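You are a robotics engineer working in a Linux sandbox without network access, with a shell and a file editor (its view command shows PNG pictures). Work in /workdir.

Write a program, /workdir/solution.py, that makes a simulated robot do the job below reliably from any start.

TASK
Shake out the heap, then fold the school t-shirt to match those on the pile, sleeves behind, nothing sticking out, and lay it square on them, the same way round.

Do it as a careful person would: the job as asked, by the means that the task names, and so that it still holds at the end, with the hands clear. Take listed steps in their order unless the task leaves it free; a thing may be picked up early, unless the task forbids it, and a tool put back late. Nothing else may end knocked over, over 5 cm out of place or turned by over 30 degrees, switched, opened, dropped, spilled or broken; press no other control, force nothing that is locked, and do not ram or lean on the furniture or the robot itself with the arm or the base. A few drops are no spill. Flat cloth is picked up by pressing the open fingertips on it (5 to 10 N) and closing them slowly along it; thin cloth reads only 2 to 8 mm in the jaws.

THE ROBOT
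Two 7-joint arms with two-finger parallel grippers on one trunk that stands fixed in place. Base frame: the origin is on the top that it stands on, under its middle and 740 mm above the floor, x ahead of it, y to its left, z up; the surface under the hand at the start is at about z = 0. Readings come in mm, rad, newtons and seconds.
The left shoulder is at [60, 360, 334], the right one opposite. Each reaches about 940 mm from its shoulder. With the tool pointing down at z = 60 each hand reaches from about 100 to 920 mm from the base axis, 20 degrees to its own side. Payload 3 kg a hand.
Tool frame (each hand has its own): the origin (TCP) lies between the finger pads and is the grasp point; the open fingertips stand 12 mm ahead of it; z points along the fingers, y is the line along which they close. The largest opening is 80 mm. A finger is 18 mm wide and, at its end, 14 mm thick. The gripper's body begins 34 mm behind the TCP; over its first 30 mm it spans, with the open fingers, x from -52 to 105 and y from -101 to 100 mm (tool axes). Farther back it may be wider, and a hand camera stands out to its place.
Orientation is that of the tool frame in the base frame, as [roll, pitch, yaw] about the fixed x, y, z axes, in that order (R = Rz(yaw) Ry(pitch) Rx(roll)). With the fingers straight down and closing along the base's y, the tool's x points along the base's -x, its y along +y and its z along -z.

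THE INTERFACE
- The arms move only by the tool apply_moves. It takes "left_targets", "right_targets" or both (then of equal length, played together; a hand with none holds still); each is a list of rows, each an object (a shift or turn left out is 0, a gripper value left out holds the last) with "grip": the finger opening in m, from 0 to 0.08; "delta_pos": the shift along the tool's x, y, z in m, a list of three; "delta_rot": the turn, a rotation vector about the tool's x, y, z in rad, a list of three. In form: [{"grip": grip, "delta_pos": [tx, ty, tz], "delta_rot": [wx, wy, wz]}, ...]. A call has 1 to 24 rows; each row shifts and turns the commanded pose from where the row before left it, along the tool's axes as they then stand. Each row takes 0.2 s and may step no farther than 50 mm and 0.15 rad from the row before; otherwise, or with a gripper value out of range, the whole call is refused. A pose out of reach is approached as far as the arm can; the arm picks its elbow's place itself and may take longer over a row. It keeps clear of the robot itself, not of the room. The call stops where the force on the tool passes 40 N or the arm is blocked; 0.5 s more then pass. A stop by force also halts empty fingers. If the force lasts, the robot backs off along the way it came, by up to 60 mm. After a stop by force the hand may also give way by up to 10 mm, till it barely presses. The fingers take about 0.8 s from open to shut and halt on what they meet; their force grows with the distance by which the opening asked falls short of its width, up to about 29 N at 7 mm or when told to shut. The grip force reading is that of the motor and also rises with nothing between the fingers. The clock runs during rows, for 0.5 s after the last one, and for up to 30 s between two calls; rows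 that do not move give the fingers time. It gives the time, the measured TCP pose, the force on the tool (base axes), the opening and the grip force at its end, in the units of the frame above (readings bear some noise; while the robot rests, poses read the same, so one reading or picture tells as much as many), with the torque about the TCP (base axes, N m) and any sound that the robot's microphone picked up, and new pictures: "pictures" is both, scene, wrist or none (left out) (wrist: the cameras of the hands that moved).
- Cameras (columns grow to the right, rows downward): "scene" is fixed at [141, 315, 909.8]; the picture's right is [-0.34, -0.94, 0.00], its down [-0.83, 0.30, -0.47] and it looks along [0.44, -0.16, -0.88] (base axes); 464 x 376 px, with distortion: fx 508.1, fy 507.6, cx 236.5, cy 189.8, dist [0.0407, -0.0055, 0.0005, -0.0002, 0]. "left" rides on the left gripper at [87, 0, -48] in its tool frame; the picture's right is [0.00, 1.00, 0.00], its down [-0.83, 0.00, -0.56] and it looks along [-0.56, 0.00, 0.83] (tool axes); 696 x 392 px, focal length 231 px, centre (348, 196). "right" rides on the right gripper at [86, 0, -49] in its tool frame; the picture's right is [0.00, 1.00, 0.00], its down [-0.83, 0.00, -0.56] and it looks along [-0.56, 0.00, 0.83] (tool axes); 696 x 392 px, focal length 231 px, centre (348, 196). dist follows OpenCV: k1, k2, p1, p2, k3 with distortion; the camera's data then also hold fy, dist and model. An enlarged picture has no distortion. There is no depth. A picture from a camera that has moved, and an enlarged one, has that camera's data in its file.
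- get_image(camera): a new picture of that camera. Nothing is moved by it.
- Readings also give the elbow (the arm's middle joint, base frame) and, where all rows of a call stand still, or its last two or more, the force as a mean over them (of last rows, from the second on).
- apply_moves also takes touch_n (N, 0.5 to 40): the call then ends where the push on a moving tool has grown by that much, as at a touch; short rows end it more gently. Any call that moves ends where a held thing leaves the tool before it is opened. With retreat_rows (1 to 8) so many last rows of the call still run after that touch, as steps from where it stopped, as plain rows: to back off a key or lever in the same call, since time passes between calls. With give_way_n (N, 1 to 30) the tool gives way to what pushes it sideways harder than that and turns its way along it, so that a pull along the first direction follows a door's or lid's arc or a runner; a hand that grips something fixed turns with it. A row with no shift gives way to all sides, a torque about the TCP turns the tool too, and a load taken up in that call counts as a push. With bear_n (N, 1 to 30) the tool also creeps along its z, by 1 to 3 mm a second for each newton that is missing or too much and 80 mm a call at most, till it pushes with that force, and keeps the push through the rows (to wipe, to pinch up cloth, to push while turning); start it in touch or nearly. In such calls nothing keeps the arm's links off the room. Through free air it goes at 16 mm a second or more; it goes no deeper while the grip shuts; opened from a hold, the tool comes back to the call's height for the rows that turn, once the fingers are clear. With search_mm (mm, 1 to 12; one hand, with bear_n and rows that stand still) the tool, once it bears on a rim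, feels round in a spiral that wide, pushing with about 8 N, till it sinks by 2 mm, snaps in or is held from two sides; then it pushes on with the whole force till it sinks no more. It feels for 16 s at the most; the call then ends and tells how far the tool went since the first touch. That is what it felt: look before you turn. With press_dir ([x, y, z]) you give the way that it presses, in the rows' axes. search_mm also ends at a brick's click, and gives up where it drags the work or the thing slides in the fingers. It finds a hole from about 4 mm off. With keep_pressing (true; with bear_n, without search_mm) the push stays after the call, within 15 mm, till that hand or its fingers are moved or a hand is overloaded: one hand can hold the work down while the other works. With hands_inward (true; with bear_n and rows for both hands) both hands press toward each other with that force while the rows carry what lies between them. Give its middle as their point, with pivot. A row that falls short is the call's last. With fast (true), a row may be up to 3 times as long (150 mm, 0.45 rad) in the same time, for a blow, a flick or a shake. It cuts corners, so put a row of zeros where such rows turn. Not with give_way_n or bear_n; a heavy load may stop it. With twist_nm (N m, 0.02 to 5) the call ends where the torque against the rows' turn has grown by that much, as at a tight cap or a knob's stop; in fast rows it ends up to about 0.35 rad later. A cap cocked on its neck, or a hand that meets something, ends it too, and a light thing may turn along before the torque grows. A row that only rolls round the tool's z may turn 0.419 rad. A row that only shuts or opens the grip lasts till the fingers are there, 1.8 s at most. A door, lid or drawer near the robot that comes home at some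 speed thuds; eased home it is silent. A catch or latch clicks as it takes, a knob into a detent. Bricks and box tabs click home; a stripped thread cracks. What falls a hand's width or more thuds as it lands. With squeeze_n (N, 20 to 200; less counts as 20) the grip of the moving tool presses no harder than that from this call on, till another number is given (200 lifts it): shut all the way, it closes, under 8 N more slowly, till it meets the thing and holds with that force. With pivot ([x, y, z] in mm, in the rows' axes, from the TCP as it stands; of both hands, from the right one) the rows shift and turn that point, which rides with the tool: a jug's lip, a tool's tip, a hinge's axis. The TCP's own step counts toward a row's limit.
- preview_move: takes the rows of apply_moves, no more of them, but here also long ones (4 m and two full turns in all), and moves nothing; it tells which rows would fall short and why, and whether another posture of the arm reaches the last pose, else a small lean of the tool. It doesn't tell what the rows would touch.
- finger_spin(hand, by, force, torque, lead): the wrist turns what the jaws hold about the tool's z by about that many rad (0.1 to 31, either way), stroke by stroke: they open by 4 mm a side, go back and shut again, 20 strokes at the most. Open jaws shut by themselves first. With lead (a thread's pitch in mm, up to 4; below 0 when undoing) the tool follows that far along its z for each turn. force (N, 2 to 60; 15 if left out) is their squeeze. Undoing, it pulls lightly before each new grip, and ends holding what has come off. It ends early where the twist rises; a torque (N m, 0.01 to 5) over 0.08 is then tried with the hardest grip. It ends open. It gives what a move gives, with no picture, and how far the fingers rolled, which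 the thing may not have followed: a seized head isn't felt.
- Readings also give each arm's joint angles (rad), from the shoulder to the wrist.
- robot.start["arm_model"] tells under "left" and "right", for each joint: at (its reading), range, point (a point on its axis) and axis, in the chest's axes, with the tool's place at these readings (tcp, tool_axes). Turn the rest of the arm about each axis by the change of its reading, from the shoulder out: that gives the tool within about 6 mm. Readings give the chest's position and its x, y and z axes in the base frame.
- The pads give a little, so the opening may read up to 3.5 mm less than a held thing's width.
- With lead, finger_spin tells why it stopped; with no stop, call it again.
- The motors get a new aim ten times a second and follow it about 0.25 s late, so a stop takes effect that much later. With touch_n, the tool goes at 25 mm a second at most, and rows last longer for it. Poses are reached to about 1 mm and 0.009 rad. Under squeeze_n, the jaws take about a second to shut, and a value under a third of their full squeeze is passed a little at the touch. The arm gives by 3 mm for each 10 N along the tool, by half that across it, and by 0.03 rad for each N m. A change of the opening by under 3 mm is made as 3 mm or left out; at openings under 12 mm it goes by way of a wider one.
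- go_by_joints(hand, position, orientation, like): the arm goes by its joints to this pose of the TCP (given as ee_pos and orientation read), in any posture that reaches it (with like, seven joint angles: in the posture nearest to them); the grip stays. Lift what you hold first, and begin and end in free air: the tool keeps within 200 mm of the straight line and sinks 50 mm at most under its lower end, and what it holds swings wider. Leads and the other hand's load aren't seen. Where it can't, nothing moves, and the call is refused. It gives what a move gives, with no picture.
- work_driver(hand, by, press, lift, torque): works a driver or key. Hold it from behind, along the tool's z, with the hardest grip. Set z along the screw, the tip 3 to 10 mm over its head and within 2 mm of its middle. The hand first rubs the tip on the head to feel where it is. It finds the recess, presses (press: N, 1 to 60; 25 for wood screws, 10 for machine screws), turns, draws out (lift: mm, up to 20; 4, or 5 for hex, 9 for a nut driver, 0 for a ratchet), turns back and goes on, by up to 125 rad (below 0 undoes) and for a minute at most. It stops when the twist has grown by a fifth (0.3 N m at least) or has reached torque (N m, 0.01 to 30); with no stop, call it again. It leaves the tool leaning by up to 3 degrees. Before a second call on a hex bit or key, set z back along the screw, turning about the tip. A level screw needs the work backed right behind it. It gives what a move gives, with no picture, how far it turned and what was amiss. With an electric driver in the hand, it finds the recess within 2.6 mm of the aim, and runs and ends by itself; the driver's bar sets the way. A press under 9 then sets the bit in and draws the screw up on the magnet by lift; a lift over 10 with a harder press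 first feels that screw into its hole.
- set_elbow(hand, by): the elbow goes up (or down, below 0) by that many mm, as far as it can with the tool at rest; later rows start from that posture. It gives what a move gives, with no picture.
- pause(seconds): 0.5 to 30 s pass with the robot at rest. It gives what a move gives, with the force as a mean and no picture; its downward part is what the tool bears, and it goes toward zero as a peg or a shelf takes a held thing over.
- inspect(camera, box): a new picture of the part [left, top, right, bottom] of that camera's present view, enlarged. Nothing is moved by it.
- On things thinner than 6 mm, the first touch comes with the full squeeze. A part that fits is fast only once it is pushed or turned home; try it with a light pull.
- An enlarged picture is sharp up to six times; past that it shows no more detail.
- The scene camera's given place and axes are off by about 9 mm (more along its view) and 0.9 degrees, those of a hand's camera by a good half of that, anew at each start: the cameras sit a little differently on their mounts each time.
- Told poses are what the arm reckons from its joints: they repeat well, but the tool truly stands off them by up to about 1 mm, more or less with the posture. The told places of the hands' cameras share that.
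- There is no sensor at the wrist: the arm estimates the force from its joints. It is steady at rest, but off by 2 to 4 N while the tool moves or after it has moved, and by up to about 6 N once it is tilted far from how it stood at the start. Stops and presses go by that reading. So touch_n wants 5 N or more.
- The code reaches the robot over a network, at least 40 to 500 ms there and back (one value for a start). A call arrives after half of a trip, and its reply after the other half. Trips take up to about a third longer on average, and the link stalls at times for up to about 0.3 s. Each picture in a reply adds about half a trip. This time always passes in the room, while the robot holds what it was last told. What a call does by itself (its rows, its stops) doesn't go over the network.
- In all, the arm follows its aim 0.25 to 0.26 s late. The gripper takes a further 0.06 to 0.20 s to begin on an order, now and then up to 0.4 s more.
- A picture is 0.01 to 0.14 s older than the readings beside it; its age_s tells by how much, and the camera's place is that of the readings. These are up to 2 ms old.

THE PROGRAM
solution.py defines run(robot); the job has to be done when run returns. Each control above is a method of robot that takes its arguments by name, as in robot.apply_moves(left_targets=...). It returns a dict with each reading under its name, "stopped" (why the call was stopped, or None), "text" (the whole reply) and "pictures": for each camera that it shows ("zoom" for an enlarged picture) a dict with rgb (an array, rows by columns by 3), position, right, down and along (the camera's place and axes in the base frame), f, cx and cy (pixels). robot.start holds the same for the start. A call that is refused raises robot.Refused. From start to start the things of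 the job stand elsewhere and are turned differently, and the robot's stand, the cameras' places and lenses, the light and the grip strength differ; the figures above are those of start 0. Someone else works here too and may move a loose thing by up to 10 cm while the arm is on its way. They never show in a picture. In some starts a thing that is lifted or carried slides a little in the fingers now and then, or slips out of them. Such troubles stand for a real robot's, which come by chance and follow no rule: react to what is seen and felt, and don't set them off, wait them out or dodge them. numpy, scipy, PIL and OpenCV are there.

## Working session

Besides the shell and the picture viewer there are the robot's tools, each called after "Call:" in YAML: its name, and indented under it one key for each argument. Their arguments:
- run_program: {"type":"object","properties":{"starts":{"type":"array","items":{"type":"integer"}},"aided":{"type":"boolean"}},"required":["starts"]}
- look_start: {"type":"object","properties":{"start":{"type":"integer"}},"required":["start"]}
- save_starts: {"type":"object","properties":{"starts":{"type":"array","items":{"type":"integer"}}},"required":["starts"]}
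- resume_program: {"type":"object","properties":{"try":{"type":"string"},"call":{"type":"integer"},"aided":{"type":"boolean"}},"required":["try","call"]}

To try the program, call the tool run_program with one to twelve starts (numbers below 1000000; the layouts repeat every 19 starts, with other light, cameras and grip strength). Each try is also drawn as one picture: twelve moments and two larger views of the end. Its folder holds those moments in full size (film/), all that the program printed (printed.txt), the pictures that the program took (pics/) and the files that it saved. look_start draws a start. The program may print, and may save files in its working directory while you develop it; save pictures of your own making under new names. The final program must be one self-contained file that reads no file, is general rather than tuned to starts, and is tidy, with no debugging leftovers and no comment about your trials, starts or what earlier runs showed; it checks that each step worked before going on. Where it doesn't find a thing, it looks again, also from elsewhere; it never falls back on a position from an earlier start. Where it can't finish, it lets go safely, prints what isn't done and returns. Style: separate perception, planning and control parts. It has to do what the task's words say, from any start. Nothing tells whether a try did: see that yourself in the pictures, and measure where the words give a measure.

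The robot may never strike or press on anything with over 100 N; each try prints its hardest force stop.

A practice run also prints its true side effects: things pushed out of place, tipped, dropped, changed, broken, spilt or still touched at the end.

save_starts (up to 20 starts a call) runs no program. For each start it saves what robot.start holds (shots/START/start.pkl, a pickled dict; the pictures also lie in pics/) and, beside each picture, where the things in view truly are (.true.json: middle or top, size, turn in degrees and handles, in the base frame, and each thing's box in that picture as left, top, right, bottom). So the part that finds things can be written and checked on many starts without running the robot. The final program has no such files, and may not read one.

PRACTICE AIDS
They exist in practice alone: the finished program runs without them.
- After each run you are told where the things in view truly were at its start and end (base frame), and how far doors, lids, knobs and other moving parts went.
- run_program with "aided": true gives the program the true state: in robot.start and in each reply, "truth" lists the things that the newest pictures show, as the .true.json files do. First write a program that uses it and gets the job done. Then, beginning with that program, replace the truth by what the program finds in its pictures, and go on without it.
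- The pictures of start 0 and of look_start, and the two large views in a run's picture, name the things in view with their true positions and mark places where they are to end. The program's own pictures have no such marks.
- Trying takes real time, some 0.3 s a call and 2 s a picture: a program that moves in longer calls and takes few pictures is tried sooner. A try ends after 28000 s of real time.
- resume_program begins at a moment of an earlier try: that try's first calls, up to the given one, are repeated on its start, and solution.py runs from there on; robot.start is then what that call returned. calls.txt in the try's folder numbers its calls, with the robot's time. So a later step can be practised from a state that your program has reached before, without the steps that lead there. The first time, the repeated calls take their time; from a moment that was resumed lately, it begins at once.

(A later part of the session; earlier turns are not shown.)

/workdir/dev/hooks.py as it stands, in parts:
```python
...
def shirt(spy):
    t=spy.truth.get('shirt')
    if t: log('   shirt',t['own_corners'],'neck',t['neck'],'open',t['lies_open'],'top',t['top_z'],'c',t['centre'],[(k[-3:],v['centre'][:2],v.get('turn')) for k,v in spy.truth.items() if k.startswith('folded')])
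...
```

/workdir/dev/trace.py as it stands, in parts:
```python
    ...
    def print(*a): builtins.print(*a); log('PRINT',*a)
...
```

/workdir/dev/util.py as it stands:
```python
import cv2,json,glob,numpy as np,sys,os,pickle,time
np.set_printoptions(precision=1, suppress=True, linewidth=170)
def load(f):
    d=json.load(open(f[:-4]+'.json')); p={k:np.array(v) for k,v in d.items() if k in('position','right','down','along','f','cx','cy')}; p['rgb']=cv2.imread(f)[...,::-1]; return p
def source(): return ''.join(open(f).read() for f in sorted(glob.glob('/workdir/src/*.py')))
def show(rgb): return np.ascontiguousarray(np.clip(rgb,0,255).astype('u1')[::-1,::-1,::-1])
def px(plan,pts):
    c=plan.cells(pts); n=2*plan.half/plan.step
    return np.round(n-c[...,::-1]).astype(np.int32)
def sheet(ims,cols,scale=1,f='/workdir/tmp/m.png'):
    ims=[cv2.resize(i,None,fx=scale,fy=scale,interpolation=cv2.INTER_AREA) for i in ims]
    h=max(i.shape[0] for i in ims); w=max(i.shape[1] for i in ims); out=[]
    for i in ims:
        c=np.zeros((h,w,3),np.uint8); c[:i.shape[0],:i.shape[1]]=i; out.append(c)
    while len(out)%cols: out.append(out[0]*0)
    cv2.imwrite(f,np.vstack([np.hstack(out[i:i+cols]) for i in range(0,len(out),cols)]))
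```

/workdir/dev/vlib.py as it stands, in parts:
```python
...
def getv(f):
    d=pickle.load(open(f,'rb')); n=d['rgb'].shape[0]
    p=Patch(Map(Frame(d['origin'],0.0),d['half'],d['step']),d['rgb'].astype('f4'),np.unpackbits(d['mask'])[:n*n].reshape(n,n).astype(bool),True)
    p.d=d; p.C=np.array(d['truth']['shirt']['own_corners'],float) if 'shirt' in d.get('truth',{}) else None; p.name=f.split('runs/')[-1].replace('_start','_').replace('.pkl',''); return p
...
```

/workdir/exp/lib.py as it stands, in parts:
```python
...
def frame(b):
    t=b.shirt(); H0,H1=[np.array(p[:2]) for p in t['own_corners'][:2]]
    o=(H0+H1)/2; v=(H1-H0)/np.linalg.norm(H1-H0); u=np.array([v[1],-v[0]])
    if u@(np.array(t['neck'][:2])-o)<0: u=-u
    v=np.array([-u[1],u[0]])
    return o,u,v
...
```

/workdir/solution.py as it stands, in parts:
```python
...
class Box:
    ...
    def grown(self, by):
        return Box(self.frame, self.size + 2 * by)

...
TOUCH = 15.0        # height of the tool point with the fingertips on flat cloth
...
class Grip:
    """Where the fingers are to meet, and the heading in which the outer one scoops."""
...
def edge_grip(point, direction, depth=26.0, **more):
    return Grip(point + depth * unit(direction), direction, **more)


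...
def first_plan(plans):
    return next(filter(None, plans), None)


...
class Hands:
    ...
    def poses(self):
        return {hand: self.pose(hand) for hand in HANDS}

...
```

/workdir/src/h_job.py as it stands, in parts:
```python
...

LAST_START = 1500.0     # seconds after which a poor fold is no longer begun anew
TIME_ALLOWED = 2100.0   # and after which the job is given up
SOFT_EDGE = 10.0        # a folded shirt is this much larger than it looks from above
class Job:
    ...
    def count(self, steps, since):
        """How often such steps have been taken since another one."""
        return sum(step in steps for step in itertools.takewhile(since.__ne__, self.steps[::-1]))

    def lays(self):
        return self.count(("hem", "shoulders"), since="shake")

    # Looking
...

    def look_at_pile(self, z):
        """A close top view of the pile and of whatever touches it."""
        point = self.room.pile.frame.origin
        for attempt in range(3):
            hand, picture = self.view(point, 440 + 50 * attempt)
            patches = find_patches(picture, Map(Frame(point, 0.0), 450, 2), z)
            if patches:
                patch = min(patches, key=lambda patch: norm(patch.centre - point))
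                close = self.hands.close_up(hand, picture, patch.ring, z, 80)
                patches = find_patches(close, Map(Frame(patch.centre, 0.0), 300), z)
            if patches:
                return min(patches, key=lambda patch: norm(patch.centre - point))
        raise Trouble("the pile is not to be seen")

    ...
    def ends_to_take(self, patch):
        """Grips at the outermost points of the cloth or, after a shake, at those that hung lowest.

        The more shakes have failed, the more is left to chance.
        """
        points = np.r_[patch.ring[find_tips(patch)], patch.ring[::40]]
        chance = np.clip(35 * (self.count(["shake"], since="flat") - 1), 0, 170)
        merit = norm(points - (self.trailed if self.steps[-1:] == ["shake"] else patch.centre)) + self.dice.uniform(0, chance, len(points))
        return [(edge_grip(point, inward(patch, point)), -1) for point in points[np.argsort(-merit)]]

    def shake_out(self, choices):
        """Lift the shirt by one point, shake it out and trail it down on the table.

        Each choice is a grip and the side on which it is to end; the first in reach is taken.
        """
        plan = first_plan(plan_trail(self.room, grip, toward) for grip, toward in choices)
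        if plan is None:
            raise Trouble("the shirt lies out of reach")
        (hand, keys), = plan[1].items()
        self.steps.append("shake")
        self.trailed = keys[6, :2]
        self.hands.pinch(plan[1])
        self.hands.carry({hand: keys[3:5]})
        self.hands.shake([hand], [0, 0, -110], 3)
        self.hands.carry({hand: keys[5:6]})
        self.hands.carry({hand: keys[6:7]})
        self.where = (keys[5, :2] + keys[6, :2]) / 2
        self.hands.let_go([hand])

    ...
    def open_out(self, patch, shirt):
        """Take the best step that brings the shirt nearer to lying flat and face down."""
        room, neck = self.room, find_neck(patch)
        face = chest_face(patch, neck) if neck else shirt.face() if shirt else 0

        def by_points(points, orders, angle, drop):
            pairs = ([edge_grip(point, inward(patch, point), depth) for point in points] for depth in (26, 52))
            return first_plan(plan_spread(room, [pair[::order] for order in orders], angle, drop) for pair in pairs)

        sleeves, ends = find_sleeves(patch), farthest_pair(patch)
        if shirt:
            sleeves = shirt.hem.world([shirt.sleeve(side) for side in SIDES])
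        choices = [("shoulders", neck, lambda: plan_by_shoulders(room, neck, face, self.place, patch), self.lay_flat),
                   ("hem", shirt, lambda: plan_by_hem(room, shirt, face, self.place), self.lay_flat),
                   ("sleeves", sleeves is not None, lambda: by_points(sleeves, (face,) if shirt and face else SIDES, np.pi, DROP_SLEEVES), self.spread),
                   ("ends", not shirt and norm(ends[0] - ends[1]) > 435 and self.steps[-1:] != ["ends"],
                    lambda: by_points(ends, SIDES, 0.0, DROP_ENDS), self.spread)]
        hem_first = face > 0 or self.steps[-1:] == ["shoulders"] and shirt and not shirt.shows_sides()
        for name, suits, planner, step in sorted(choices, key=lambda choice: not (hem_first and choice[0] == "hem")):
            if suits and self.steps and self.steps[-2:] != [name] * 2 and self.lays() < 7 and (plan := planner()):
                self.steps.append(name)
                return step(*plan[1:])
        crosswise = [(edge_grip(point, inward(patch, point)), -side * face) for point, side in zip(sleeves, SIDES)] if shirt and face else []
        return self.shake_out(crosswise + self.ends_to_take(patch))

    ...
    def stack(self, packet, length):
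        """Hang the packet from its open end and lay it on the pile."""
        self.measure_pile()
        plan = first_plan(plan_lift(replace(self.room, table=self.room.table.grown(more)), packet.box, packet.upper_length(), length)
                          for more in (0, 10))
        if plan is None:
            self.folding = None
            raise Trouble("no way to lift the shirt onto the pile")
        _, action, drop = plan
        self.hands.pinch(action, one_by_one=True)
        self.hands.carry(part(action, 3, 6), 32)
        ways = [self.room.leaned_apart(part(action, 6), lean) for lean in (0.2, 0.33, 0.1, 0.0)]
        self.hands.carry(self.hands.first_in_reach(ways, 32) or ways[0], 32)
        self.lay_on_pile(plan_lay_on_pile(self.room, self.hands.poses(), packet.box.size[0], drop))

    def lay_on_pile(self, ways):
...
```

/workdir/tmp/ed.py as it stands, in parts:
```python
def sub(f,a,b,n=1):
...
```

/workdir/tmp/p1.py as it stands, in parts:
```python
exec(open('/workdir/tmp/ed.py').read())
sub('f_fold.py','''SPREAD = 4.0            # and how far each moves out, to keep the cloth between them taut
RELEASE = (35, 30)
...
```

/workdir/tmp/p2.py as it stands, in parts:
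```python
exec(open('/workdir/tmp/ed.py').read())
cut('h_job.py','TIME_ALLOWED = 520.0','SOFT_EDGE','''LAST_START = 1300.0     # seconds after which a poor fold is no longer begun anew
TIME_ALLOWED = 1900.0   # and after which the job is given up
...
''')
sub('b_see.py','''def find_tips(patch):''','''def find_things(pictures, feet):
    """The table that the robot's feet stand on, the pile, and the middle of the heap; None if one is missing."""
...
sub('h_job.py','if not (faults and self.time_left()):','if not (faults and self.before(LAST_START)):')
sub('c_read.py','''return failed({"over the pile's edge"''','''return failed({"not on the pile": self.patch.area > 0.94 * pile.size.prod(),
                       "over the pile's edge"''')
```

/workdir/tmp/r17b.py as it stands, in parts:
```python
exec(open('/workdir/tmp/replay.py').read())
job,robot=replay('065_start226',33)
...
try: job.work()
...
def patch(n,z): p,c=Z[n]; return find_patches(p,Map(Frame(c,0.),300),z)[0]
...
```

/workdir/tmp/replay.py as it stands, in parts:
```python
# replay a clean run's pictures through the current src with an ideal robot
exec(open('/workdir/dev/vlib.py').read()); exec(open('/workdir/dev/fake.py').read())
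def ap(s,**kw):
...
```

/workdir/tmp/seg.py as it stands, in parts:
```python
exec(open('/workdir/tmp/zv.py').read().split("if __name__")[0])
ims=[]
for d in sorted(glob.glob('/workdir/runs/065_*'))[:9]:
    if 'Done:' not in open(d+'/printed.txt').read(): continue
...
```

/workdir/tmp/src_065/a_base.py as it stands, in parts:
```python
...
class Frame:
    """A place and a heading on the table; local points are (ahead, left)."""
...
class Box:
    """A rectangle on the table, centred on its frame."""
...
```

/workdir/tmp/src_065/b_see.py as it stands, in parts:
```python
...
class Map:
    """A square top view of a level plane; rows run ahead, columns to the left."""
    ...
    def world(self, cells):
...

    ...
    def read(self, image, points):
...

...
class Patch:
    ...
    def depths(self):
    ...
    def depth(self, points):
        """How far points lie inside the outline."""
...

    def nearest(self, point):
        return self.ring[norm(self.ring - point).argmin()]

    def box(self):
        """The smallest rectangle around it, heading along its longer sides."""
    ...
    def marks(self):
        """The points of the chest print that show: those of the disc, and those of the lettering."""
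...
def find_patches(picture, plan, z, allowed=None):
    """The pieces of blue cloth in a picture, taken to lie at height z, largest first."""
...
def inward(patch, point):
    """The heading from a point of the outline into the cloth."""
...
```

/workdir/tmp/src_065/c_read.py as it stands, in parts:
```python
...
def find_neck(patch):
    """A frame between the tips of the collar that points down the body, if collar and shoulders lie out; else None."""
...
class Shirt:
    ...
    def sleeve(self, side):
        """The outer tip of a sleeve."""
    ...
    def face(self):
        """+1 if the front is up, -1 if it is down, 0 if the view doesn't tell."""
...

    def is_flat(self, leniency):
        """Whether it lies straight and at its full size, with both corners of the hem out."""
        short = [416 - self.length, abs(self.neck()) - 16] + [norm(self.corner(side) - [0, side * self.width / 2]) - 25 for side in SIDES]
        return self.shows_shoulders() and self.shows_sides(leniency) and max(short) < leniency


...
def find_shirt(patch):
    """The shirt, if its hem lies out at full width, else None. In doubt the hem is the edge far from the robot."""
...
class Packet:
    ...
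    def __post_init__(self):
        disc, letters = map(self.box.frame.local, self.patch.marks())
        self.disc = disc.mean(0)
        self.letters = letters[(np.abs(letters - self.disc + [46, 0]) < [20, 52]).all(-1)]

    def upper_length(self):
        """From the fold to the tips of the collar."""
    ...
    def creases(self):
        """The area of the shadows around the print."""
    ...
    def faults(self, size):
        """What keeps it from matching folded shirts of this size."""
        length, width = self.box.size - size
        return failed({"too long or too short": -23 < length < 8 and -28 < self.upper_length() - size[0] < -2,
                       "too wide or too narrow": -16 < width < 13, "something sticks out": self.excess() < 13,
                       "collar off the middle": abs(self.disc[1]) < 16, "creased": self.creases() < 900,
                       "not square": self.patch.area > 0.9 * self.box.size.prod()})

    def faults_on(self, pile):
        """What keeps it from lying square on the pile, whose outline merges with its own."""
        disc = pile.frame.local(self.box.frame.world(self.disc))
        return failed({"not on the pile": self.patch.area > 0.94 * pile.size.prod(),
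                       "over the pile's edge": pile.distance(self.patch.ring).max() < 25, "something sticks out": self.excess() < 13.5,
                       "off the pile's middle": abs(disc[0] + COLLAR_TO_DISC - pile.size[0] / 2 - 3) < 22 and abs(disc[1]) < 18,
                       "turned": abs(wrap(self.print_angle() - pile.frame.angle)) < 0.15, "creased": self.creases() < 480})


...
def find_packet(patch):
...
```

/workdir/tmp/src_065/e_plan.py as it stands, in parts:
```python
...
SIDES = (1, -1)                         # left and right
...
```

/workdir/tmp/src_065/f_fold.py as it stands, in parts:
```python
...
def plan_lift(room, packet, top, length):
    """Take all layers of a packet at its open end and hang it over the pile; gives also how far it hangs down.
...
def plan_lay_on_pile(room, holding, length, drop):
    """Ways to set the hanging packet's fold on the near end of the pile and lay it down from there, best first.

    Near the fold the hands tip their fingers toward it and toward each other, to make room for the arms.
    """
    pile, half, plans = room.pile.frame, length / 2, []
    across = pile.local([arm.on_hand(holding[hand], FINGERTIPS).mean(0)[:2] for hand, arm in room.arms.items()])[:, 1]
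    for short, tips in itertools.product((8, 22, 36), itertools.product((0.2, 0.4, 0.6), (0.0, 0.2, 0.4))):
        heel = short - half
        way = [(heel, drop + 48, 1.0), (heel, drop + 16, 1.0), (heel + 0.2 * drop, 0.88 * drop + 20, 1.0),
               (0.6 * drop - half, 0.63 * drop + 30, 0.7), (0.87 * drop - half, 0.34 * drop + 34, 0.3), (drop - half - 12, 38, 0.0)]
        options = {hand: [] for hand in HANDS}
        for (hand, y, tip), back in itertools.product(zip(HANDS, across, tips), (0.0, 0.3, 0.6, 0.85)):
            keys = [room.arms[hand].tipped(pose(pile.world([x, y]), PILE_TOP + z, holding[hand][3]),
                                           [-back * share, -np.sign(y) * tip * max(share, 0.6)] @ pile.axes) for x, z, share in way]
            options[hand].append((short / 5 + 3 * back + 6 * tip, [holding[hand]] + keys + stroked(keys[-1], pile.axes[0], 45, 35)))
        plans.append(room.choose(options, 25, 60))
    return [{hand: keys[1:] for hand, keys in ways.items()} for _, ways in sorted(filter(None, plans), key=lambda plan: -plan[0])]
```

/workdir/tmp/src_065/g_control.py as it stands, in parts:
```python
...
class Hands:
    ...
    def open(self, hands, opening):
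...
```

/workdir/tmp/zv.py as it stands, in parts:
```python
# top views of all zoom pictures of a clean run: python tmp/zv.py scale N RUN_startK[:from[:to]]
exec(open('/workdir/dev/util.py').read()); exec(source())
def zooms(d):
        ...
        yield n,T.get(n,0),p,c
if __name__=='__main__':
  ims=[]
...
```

View /workdir/tmp/m.png

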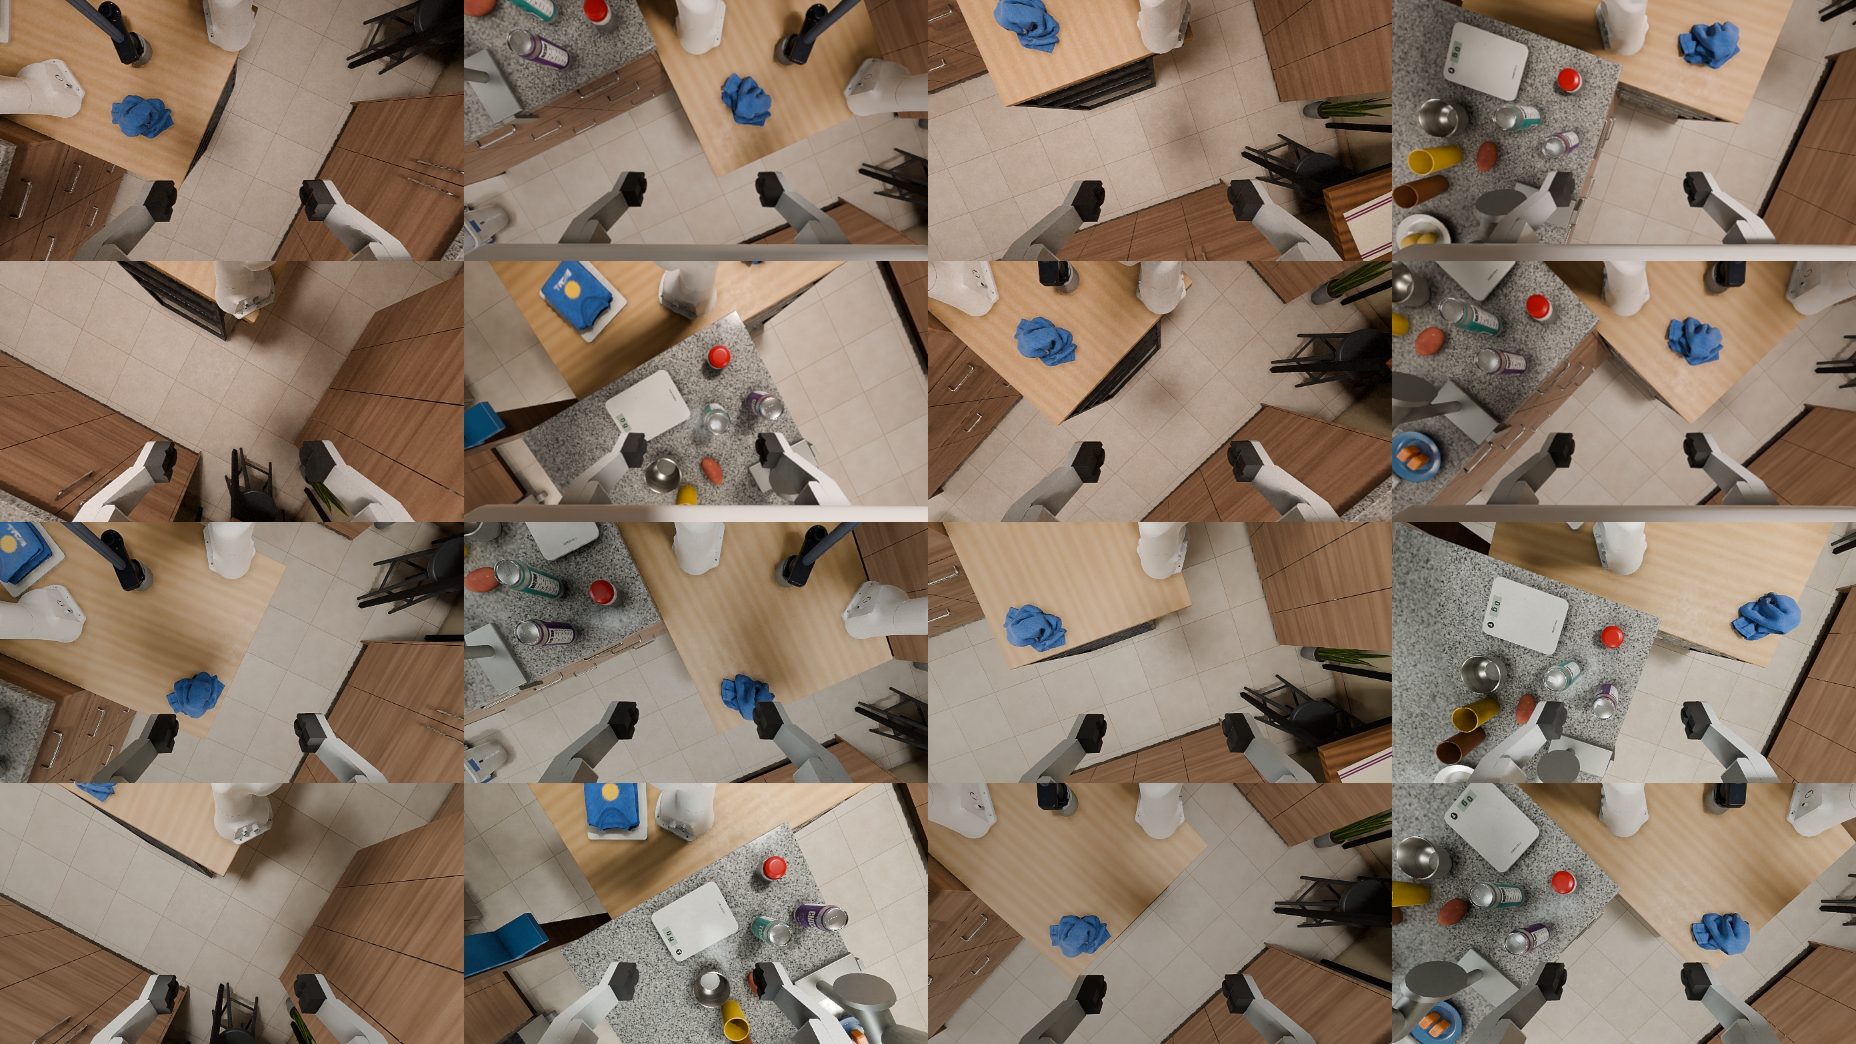

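```bash
cd /workdir; cat dev/vlib.py | head -40; cat > tmp/rolled.py <<'E'
exec(open('/workdir/dev/vlib.py').read())
exec(open('/workdir/tmp/zv.py').read().split("if __name__")[0].split('exec(source())')[1])
ims=[];vals=[]
def test(tag,p):
    s=find_shirt(p)
    if not s: return
    a=[side*s.sleeve(side)[1] for side in SIDES]; vals.append((round(sum(a)),tag))
    if sum(a)<335:
        im=show(cv2.resize(p.rgb,(400,400))*1.2); cv2.putText(im,f'{tag} {a[0]:.0f} {a[1]:.0f}',(4,28),0,0.8,(255,255,255),2); cv2.putText(im,f'w{s.width:.0f} L{s.length:.0f} f{s.face()}',(4,58),0,0.8,(255,255,255),2); ims.append((sum(a),im))
for d in sorted(glob.glob('/workdir/runs/065_*')):
    for n,t,p,c in zooms(d):
        if n<40: continue
        ps=find_patches(p,Map(Frame(c,0.),330,1.5),6)
        if ps and ps[0].area>60000: test(f'{d[-3:]}:{n}',ps[0])
print(len(vals),sorted(v for v,_ in vals))
sheet([im for _,im in sorted(ims,key=lambda x:x[0])],8,0.55)
E
time python tmp/rolled.py
```

```text
exec(open('/workdir/dev/util.py').read()); exec(source())
def getv(f):
    d=pickle.load(open(f,'rb')); n=d['rgb'].shape[0]
    p=Patch(Map(Frame(d['origin'],0.0),d['half'],d['step']),d['rgb'].astype('f4'),np.unpackbits(d['mask'])[:n*n].reshape(n,n).astype(bool),True)
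    p.d=d; p.C=np.array(d['truth']['shirt']['own_corners'],float) if 'shirt' in d.get('truth',{}) else None; p.name=f.split('runs/')[-1].replace('_start','_').replace('.pkl',''); return p
def drawv(p,gain=1.4,crop=(60,60)):
    im=show(p.rgb*gain)
    if p.C is not None:
        for k,c in enumerate(p.C):
            q=px(p.plan,c[:2]); cv2.circle(im,tuple(map(int,q)),5,(0,0,255),-1); cv2.putText(im,['H0','H1','S2','S3'][k],(int(q[0])+8,int(q[1])),0,0.7,(0,255,255),2)
    return im
def trim(im,p,a=(110,60),text=''):
    im=np.ascontiguousarray(im[a[0]:-a[0],a[1]:-a[1]]); cv2.putText(im,p.name+' '+text,(5,22),0,0.75,(255,255,255),2); return im
def roomof(p,k=16):
    st=pickle.load(open(f'/workdir/shots/{k}/start.pkl','rb')); room=Room({h:Arm(st,h) for h in HANDS}); r=p.d['room']
    room.table=Box(Frame(r[0],r[1]),r[2]); room.pile=Box(Frame(r[3],r[4]),r[5]); return room
75 [187, 203, 209, 215, 218, 218, 223, 228, 238, 288, 339, 351, 352, 352, 357, 358, 366, 367, 368, 372, 375, 375, 379, 383, 383, 384, 386, 387, 388, 391, 394, 399, 403, 403, 407, 412, 412, 413, 413, 414, 414, 414, 416, 417, 422, 423, 423, 424, 424, 424, 425, 425, 426, 430, 430, 435, 437, 438, 453, 453, 458, 460, 464, 466, 481, 483, 485, 488, 490, 493, 496, 498, 499, 501, 503]
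real	0m22.639s
user	0m22.371s
sys	0m1.406s
```

View /workdir/tmp/m.png

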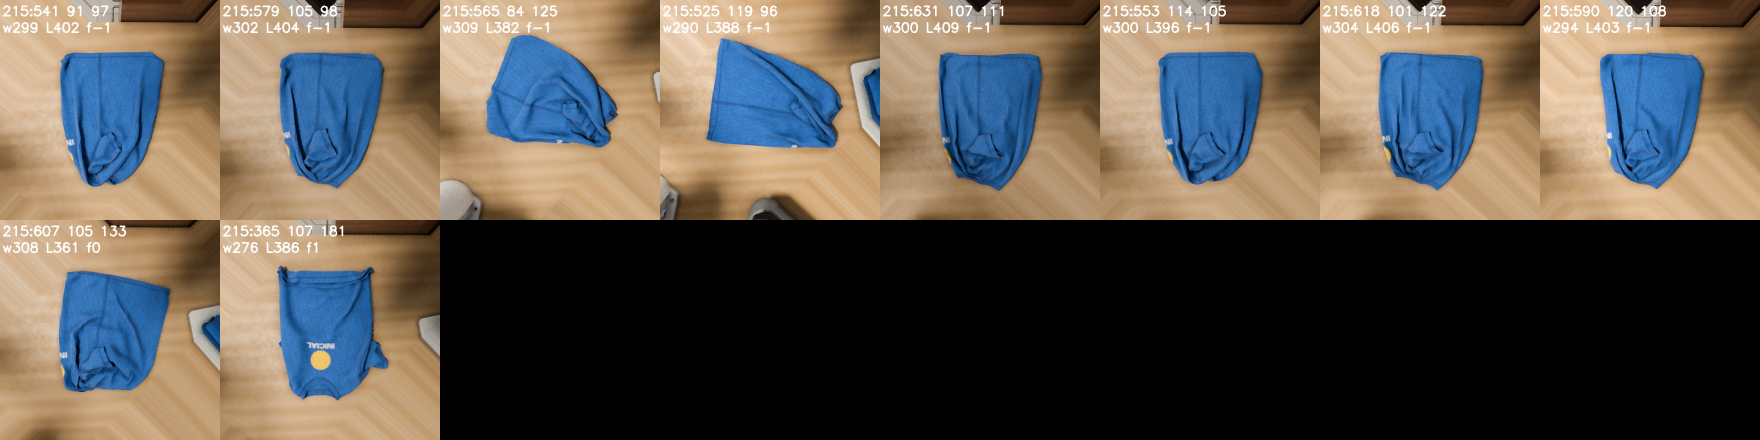

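```bash
cd /workdir; cat src/g_control.py
```

```text
# ------------------------------------------------------------------- control

class Hands:
    """Moves the two hands and checks what comes of it."""

    def __init__(self, robot, room):
        self.robot, self.room, self.reading = robot, room, robot.start
        self.shut = set()
        self.mounts = dict.fromkeys(HANDS, np.zeros(6))

    def send(self, control, **arguments):
        try:
            self.reading = getattr(self.robot, control)(**arguments)
        except self.robot.Refused as refusal:
            raise Trouble(f"refused: {refusal}") from refusal
        return self.reading

    def placed(self, hand):
        turn = Rotation.from_euler("xyz", self.reading[hand + "_orientation"]).as_matrix()
        return np.array(self.reading[hand + "_ee_pos"], float), turn

    def pose(self, hand):
        return self.room.arms[hand].pose_of(*self.placed(hand))

    def poses(self):
        return {hand: self.pose(hand) for hand in HANDS}

    def width(self, hand):
        return self.reading[hand + "_grip_width"]

    def rows(self, paths, step, turn_step=0.13):
        """Rows that take the hands through their key poses together."""
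        keys = {}
        for hand, path in paths.items():
            here = self.pose(hand)
            here[3] = wrap(here[3], path[0][3])
            keys[hand] = np.array([here, *path])
        gaps = np.max([np.maximum(norm(np.diff(k[:, :3], axis=0)) / step, np.abs(np.diff(k[:, 3:], axis=0)).max(-1) / turn_step)
                       for k in keys.values()], 0)
        elapsed = np.r_[0, np.cumsum(np.maximum(gaps, 1e-6))]
        ticks = np.linspace(0, elapsed[-1], int(np.ceil(elapsed[-1])) + 1)[1:]
        moves = {}
        for hand, k in keys.items():
            arm = self.room.arms[hand]
            dense = arm.eased(np.stack([np.interp(ticks, elapsed, column) for column in k.T], -1))
            position, turn = self.placed(hand)
            turns = np.concatenate([[turn], arm.rotation(dense)])
            moves[hand] = (turns, np.diff([position, *dense[:, :3]], axis=0),
                           Rotation.from_matrix(turns[:-1].transpose(0, 2, 1) @ turns[1:]).as_rotvec())
        parts = np.ceil(np.max([norm(move[2]) for move in moves.values()], 0) / 0.145 + 1e-9).astype(int)
        return {hand: [{"delta_pos": list(shift @ start @ Rotation.from_rotvec(spin * k / n).as_matrix() / n / 1000),
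                        "delta_rot": list(spin / n)}
                       for start, shift, spin, n in zip(*move, parts) for k in range(n)]
                for hand, move in moves.items()}

    def follow(self, paths, step=45.0, opening=None):
        """Go through the key poses, and check that the hands arrive."""
        rows = self.rows(paths, step)
        for hand, width in (opening or {}).items():
            rows[hand][0]["grip"] = width / 1000
        for first in range(0, len(next(iter(rows.values()))), 24):
            reply = self.send("apply_moves", **{hand + "_targets": r[first:first + 24] for hand, r in rows.items()})
            if reply["stopped"] or "out of reach" in reply["text"]:
                break
        if any(norm(self.placed(hand)[0] - path[-1][:3]) > 12 for hand, path in paths.items()):
            reason = reply["stopped"] or "a hand fell short of its way"
            raise FellShort(reason) if "blocked" in reason or not reply["stopped"] else Trouble(reason)

    def could_follow(self, paths, step):
        """Whether the robot itself finds the way in reach."""
        rows = self.rows(paths, step)
        try:
            return "fall short" not in self.robot.preview_move(**{hand + "_targets": r[:24] for hand, r in rows.items()})["text"]
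        except self.robot.Refused:
            return False

    def first_in_reach(self, ways, step, last=None):
        """The first of these ways that the robot can follow, up to a key pose, or None."""
        return first_plan(way for way in ways if self.could_follow(part(way, 0, last), step))

    def raise_elbow(self, hand):
        with contextlib.suppress(Trouble):
            self.send("set_elbow", hand=hand, by=300)

    def wandered(self):
        """The hands whose elbows have left the arm's upright plane."""
        offs = {hand: np.abs(self.reading[hand + "_joint angles"] - arm.joints(self.pose(hand))) for hand, arm in self.room.arms.items()}
        return [hand for hand, off in offs.items() if off[2] > 0.75 or off[4] > 1.2]

    def straighten(self):
        """Bring such arms back into their plane; their hands must be empty."""
        for hand in self.wandered():
            arm = self.room.arms[hand]
            with contextlib.suppress(Trouble):
                if self.pose(hand)[2] < CRUISE:
                    self.follow({hand: [at_height(self.pose(hand), CRUISE + 10)]})
                here = arm.eased(self.pose(hand))
                self.send("go_by_joints", hand=hand, position=list(here[:3]), like=list(arm.joints(here)),
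                          orientation=list(Rotation.from_matrix(arm.rotation(here)).as_euler("xyz")))

    def travel(self, goal, opening=None):
        """Take the empty hands to their poses; a hand without one is parked."""
        goal = {hand: goal.get(hand, self.room.parked(hand)) for hand in HANDS}
        for attempt in range(3):
            self.straighten()
            try:
                return self.follow(self.room.route(self.poses(), goal, wary=attempt > 0), opening=opening)
            except Trouble:
                if attempt == 2:
                    raise
                if attempt == 1:
                    self.separate()

    def separate(self):
        """Swing each empty hand a little to its own side, out of the other's way."""
        for hand, arm in self.room.arms.items():
            here = self.pose(hand)
            aside = 0.3 * np.sign(arm.shoulder[1])
            key = pose(arm.at(arm.azimuth(here) + aside, min(arm.radius(here), 480), 0), max(here[2], CRUISE), here[3] + aside)
            with contextlib.suppress(Trouble):
                self.follow({hand: [at_height(here, key[2]), key]})

    def scoop(self, action):
        """Press the open fingertips on the cloth and draw the outer one in to the inner one, along the table."""
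        self.follow({hand: [shifted(keys[1], up=up) for up in (25, 6)] for hand, keys in action.items()})
        steps, rows = int(max(map(opening_for, action.values())) / 12 + 1), {}
        for hand, keys in action.items():
            turn, opening = self.placed(hand)[1], opening_for(keys) / 1000
            level = turn[:, 1] * np.sign(turn[:, 1] @ (keys[2] - keys[1])[:3]) * [1, 1, -0.8]
            closing = [{"grip": opening * share, "delta_pos": list(level @ turn * opening / 2 / steps)} for share in np.linspace(1, 0, steps + 1)[1:]]
            rows[hand + "_targets"] = [{"grip": opening}] * 5 + closing + [{"grip": 0.0, "delta_pos": [1e-5, 0, 0]}] * 2
        self.shut |= set(action)
        self.send("apply_moves", bear_n=6.5, **rows)

    def approach(self, action, one_by_one):
        """Bring the open hands over the cloth, their arms upright."""
        goal, opening = {hand: keys[0] for hand, keys in action.items()}, {hand: opening_for(keys) for hand, keys in action.items()}
        if one_by_one:
            self.travel({"left": at_height(goal["left"], CRUISE + 10)})
        self.travel(goal, opening)
        if set(self.wandered()) & set(action):
            self.travel(goal, opening)

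    def pinch(self, action, one_by_one=False):
        """Take hold of the cloth; a hand that gets too little of it tries once more, a little farther in."""
        self.approach(action, one_by_one)
        self.scoop(action)
        again = {hand: keys + 0.4 * (keys[2] - keys[1]) * [1, 1, 0, 0, 0, 0] for hand, keys in action.items() if not self.holds(hand, 2.05)}
        if again:
            self.follow({hand: [shifted(self.pose(hand), up=8)] for hand in again})
            self.let_go(again, max(map(opening_for, again.values())))
            self.scoop(again)
        self.check_hold(action, 1.5)

    def holds(self, hand, least=0.8):
        return least < self.width(hand) < 25

    def check_hold(self, hands, least=0.8):
        if not all(self.holds(hand, least) for hand in hands):
            raise Trouble("no cloth between the fingers")

    def carry(self, paths, step=45.0):
        self.follow(paths, step)
        self.check_hold(paths)

    def shake(self, hands, stroke, times=2):
        """Flick the held shirt to and fro along a vector."""
        rows = {}
        for hand in hands:
            local = np.asarray(stroke) @ self.placed(hand)[1] / 1000
            rows[hand + "_targets"] = [{"delta_pos": list(local * way)} for way in (1, -1) * times + (0, 0)]
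        self.send("apply_moves", fast=True, **rows)
        self.check_hold(hands)

    def stretch(self, most):
        """Draw the hands apart till the cloth is taut between them; gives their distance."""
        span = self.placed("left")[0] - self.placed("right")[0]
        count = int(np.clip(np.ceil((most - norm(span)) / 40), 1, 24))
        step = span / norm(span) * max(most - norm(span), 2) / 2000 / count
        self.send("apply_moves", touch_n=5, **{
            hand + "_targets": [{"delta_pos": list(side * step @ self.placed(hand)[1])}] * count
            for hand, side in zip(HANDS, (1, -1))})
        self.check_hold(HANDS)
        return norm(self.placed("left")[0] - self.placed("right")[0])

    def open(self, hands, opening):
        self.send("apply_moves", **{hand + "_targets": [{"grip": opening / 1000}] for hand in hands})
        self.shut -= set(hands)

    def let_go(self, hands, opening=36.0):
        """Open the fingers and lift them clear."""
        self.open(hands, opening)
        poses = {hand: self.pose(hand) for hand in hands}
        low = {hand: [shifted(here, up=25), risen(here)] for hand, here in poses.items() if here[2] < CRUISE - 45}
        if low:
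            self.follow(low, 30)

    def set_down(self):
        """After a mishap, lower whatever is still held and let go of it."""
        holding = [hand for hand in self.shut if self.holds(hand)]
        if holding:
            with contextlib.suppress(Trouble):
                self.follow(plan_set_down(self.room, self.poses(), holding))
        self.let_go(HANDS, 50)

    def picture(self, hand):
        return corrected(self.robot.get_image(camera=hand)["pictures"][hand], self.mounts[hand])

    def close_up(self, hand, picture, points, z, margin=25.0):
        """An enlarged picture of the part of a view that holds these points."""
        corners = np.concatenate([points + margin * unit(k * np.pi / 2) for k in range(4)])
        column, row, _ = project(picture, corners, z)
        rows, columns = picture["rgb"].shape[:2]
        box = np.clip([column.min(), row.min(), column.max(), row.max()], 0, [columns, rows] * 2)
        return corrected(self.robot.inspect(camera=hand, box=[int(v) for v in box])["pictures"]["zoom"], self.mounts[hand])
```

```bash
cd /workdir; cat > tmp/round.py <<'E'
exec(open('/workdir/dev/vlib.py').read())
ims=[]
for f in sorted(glob.glob('/workdir/runs/06[234]_*/v*.pkl')):
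    d=pickle.load(open(f,'rb'))
    if d['steps'][-1:]!=['stack'] or d['kind']!='look_at_pile': continue
    p=getv(f); q=find_packet(p)
    if not q: continue
    disc=p.marks()[0]; e=np.sqrt(np.linalg.eigvalsh(np.cov(disc.T)))*4
    pile=Box(Frame(d['room'][3],d['room'][4]),d['room'][5])
    rgb=p.rgb; c=px(p.plan,pile.frame.origin); x,y=int(c[0]),int(c[1]); im=np.ascontiguousarray(show(rgb*1.3)[max(y-160,0):y+160,max(x-160,0):x+160]); im=cv2.resize(im,(320,320))
    cv2.putText(im,f'{p.name[:7]} {e[0]:.0f}x{e[1]:.0f} c{q.creases():.0f}',(4,22),0,0.7,(255,255,255),2); cv2.putText(im,' '.join(w[:5] for w in q.faults_on(pile)),(4,310),0,0.7,(0,0,255),2); ims.append((e[0]/e[1],im))
print(np.round(sorted(r for r,_ in ims),2))
sheet([im for _,im in sorted(ims,key=lambda x:x[0])],8,0.72)
E
time python tmp/round.py
```

```text
[0.6 0.8 0.8 0.8 0.8 0.9 0.9 0.9 0.9 0.9 0.9 0.9 0.9 0.9 0.9 0.9 0.9 0.9 0.9 0.9 0.9 0.9 0.9 0.9 0.9 0.9 0.9 1.  1.  1.  1.  1.  1. ]
real	0m5.785s
user	0m4.864s
sys	0m0.810s
```

View /workdir/tmp/m.png

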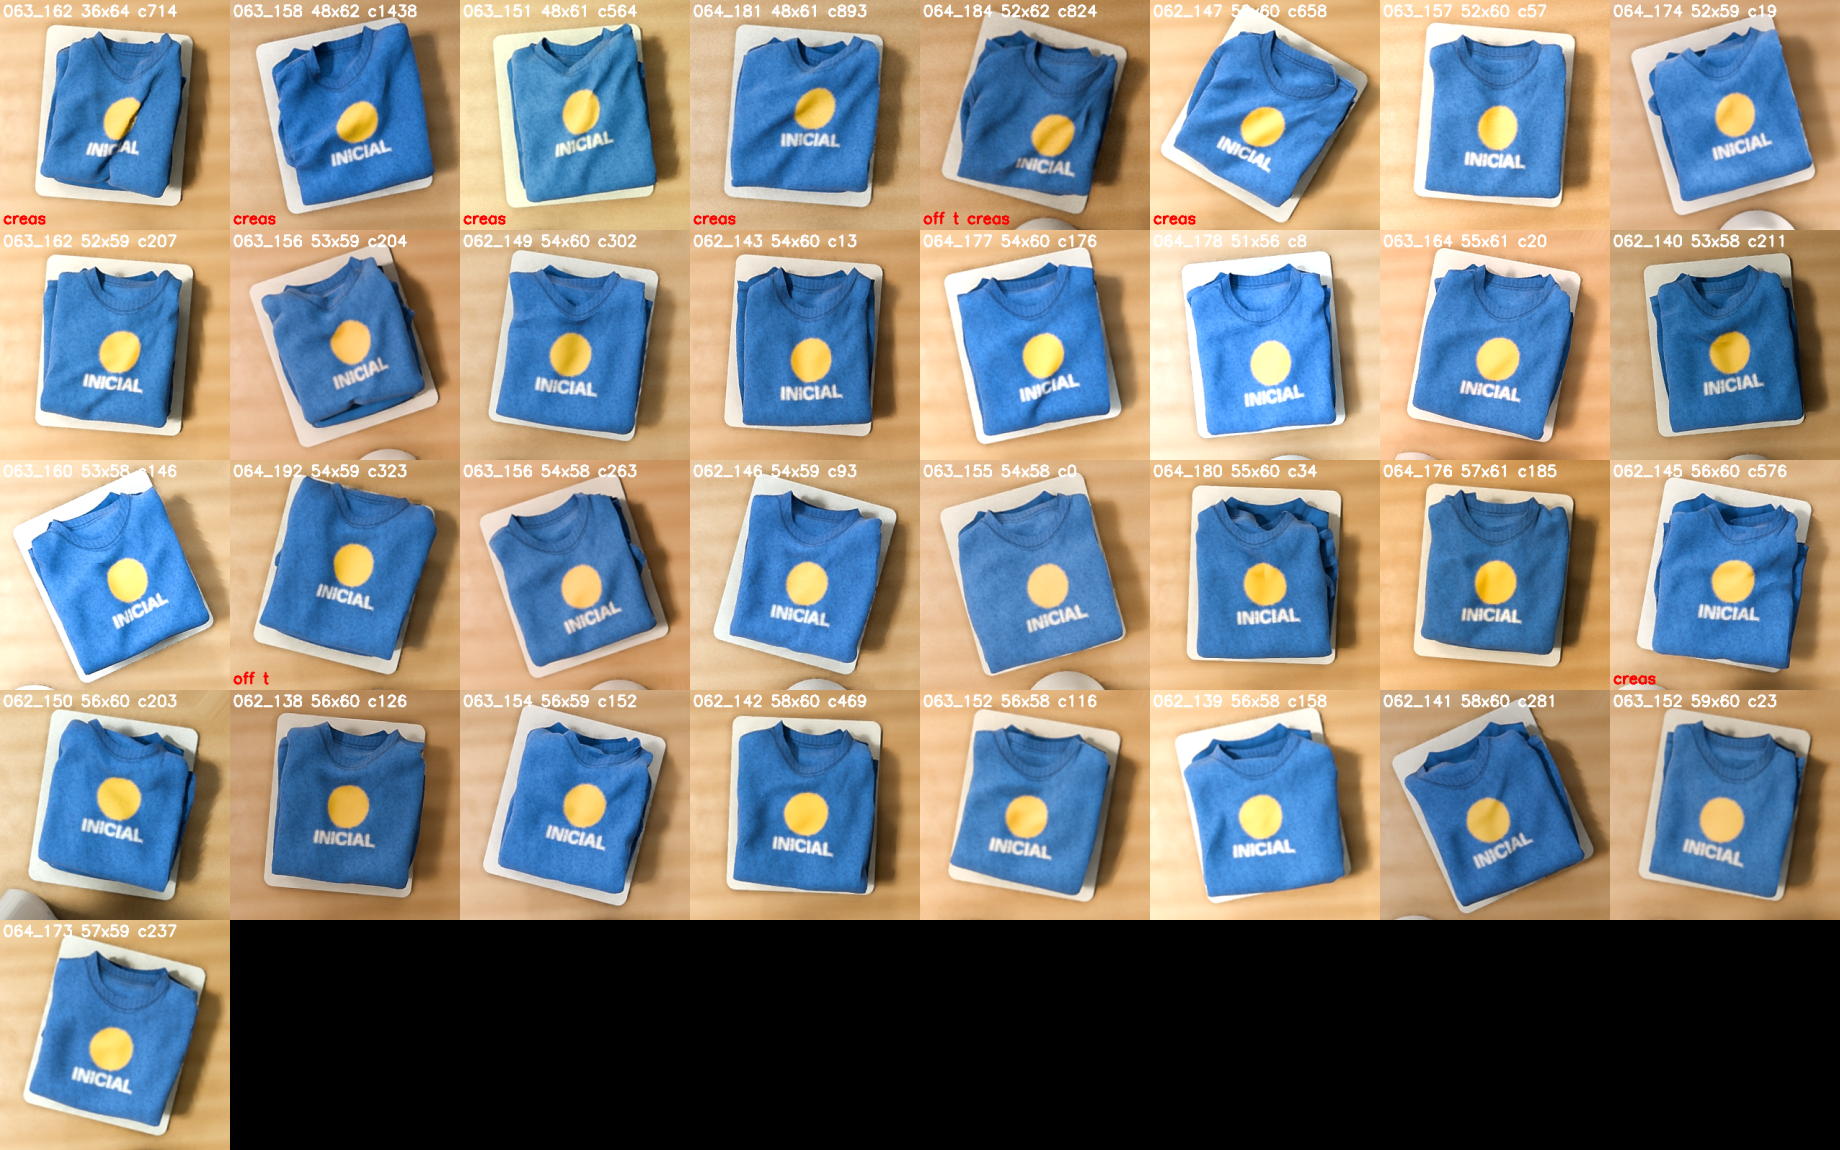

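```bash
cd /workdir; cat > tmp/ed_a.py <<'E'
exec(open('/workdir/tmp/ed.py').read())
# perception
sub('c_read.py','''    def is_flat(self, leniency):''','''    def is_rolled(self):
        """Whether the body has rolled round itself, so that its sleeves lie in the middle."""
        return self.sleeve(1)[1] - self.sleeve(-1)[1] < 270

    def is_flat(self, leniency):''')
sub('c_read.py','''        self.disc = disc.mean(0)
''','''        self.disc = disc.mean(0)
        self.roundness = np.sqrt(np.divide(*np.linalg.eigvalsh(np.cov(disc.T))))    # a ridge makes the disc look narrow
''')
sub('c_read.py','''"creased": self.creases() < 900,
                       "not square": self.patch.area > 0.9 * self.box.size.prod()})''','''"not square": self.patch.area > 0.9 * self.box.size.prod(),
                       "creased": self.creases() < 900 and self.roundness > 0.75})''')
sub('c_read.py','''< 0.15, "creased": self.creases() < 480})''','''< 0.15,
                       "creased": self.creases() < 480 and self.roundness > 0.84})''')
sub('b_see.py','''    def nearest(self, point):''','''    def deepest(self):
        return self.plan.world(np.array(np.unravel_index(self.depths.argmax(), self.mask.shape)))

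    def nearest(self, point):''')
# planning
sub('f_fold.py','pile, half, plans = room.pile.frame, length / 2, []','pile, half, plans = room.pile.frame, length / 2 - 5, []')
# job
sub('h_job.py','LAST_START = 1500.0','LAST_START = 2600.0')
sub('h_job.py','TIME_ALLOWED = 2100.0','TIME_ALLOWED = 3200.0')
sub('h_job.py','''    def lays(self):
        return self.count(("hem", "shoulders"), since="shake")
''','''    def shakes(self):
        return self.count(["shake"], since="flat")

    def lays(self):
        return self.count(("hem", "shoulders"), since="shake")

    def worth_trying(self, step):
        """A way of opening the shirt out is not tried over and over; it is shaken again instead."""
        tired = self.lays() > 6 or step in ("ends", "sleeves") and self.count(("ends", "sleeves"), since="shake") > 2
        return self.steps and self.steps[-2:] != [step] * 2 and not tired
''')
sub('h_job.py','''35 * (self.count(["shake"], since="flat") - 1)''','35 * (self.shakes() - 1)')
sub('h_job.py','''    def shake_out(self, choices):''','''    def insides_to_take(self, patch, about):
        """Grips well inside the outline, near a point. Hung from there, the body falls into other folds."""
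        points = about + self.dice.uniform(-25, 25, (6, 2))
        return [(Grip(point, 0.0, leeway=1.5, height=TOUCH + 4), -1) for point in points[patch.depth(points) > 30]]

    def shake_out(self, choices):''')
sub('h_job.py','''        room, neck = self.room, find_neck(patch)
''','''        if shirt and shirt.is_rolled():
            return self.shake_out(self.insides_to_take(patch, shirt.hem.world([-0.72 * shirt.length, 0])) + self.ends_to_take(patch))
        room, neck = self.room, find_neck(patch)
''')
sub('h_job.py','''if suits and self.steps and self.steps[-2:] != [name] * 2 and self.lays() < 7 and (plan := planner()):''','''if suits and self.worth_trying(name) and (plan := planner()):''')
sub('h_job.py','''        crosswise = [(edge_grip(point, inward(patch, point)), -side * face) for point, side in zip(sleeves, SIDES)] if shirt and face else []
        return self.shake_out(crosswise + self.ends_to_take(patch))''','''        preferred = []
        if shirt and face:
            preferred = [(edge_grip(point, inward(patch, point)), -side * face) for point, side in zip(sleeves, SIDES)]
        elif self.shakes() % 4 == 0 and self.shakes():
            preferred = self.insides_to_take(patch, patch.deepest())
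        return self.shake_out(preferred + self.ends_to_take(patch))''')
sub('h_job.py','''        plan = first_plan(plan_lift(replace(self.room, table=self.room.table.grown(more)), packet.box, packet.upper_length(), length)
                          for more in (0, 10))
''','''        rooms = [replace(self.room, table=self.room.table.grown(more)) for more in (0, 10, 25, 50)]     # ever less room to spare at the rim
        plan = first_plan(plan_lift(room, packet.box, packet.upper_length(), length) for room in rooms[:2])
''')
sub('h_job.py','''        self.lay_on_pile(plan_lay_on_pile(self.room, self.hands.poses(), packet.box.size[0], drop))''','''        self.lay_on_pile(first_plan(plan_lay_on_pile(room, self.hands.poses(), packet.box.size[0], drop) for room in rooms) or [])''')
E
python tmp/ed_a.py; ./mk.sh; python -c "import ast;ast.parse(open('solution.py').read())"; python -m pyflakes solution.py; cat >> tmp/r17b.py <<'E'
    for more in (10,25,50): print(more,len(plan_lay_on_pile(replace(room,table=room.table.grown(more)),hold,q.box.size[0],L[2])))
E
time python tmp/r17b.py 2>&1 | cut -c1-260
```

```text
[[ 668.  435.]
 [-140.  435.]
 [-140. -740.]
 [ 668. -740.]] Box(frame=Frame(origin=array([ 263.7, -523.4]), angle=np.float64(-0.1270730746511682)), size=array([215. , 178.1])) [225.  188.1]
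Box(frame=Frame(origin=array([ 263.3, -523.8]), angle=np.float64(-0.12755306259440885)), size=array([215.1, 178.2]))
158 Box(frame=Frame(origin=array([410.3,  -0.2]), angle=np.float64(0.04296436114550737)), size=array([217.1, 183.8])) 215.67568447768082 53.4619496359623 149.3243155223192 {'left': array([ 293. , -449.5,  254.3,    4.6,   -0.1,   -0.1]), 'right': array([ 273.3
    0 {'left': array([ 293.3, -447.1,  254.3,   -1.7,   -0.4,   -0.1]), 'right': array([ 273. , -605.6,  254.3,    1.4,    0.2,    0.2])}
10 7
25 21
50 21
305 Box(frame=Frame(origin=array([400.5, -17.5]), angle=np.float64(-0.07453076482298936)), size=array([209.6, 186.9])) 207.41394934738742 53.68760082522056 157.58605065261258 {'left': array([ 293.2, -448. ,  262.6,    4.6,   -0.1,   -0.1]), 'right': array([ 27
    0 {'left': array([ 293.5, -445.6,  262.6,   -1.7,   -0.4,   -0.1]), 'right': array([ 272.8, -607.1,  262.6,    1.4,    0.2,    0.2])}
10 8
25 24
50 24
472 Box(frame=Frame(origin=array([422.6,  -4.9]), angle=np.float64(0.02129003635849309)), size=array([220.7, 191.3])) 218.18545443468588 53.40342444335994 146.81454556531412 {'left': array([ 293.5, -445.8,  251.8,    4.6,   -0.1,   -0.1]), 'right': array([ 272
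    0 {'left': array([ 293.8, -443.4,  251.8,   -1.7,   -0.3,   -0.1]), 'right': array([ 272.5, -609.3,  251.8,    1.4,    0.2,    0.2])}
10 8
25 24
50 24
738 Box(frame=Frame(origin=array([445.,   2.]), angle=np.float64(-0.12315375457186334)), size=array([228.1, 198. ])) 222.90289546626445 44.12126605832359 146.06628837665426 {'left': array([ 293.9, -442.5,  251.1,    4.6,   -0.1,   -0.1]), 'right': array([ 272.
    0 {'left': array([ 294.2, -440.1,  251.1,   -1.7,   -0.3,   -0.1]), 'right': array([ 272.1, -612.6,  251.1,    1.4,    0.2,    0.2])}
10 8
25 16
50 24
python3.13: No module named pyflakes

real	0m8.195s
user	0m8.212s
sys	0m0.279s
```

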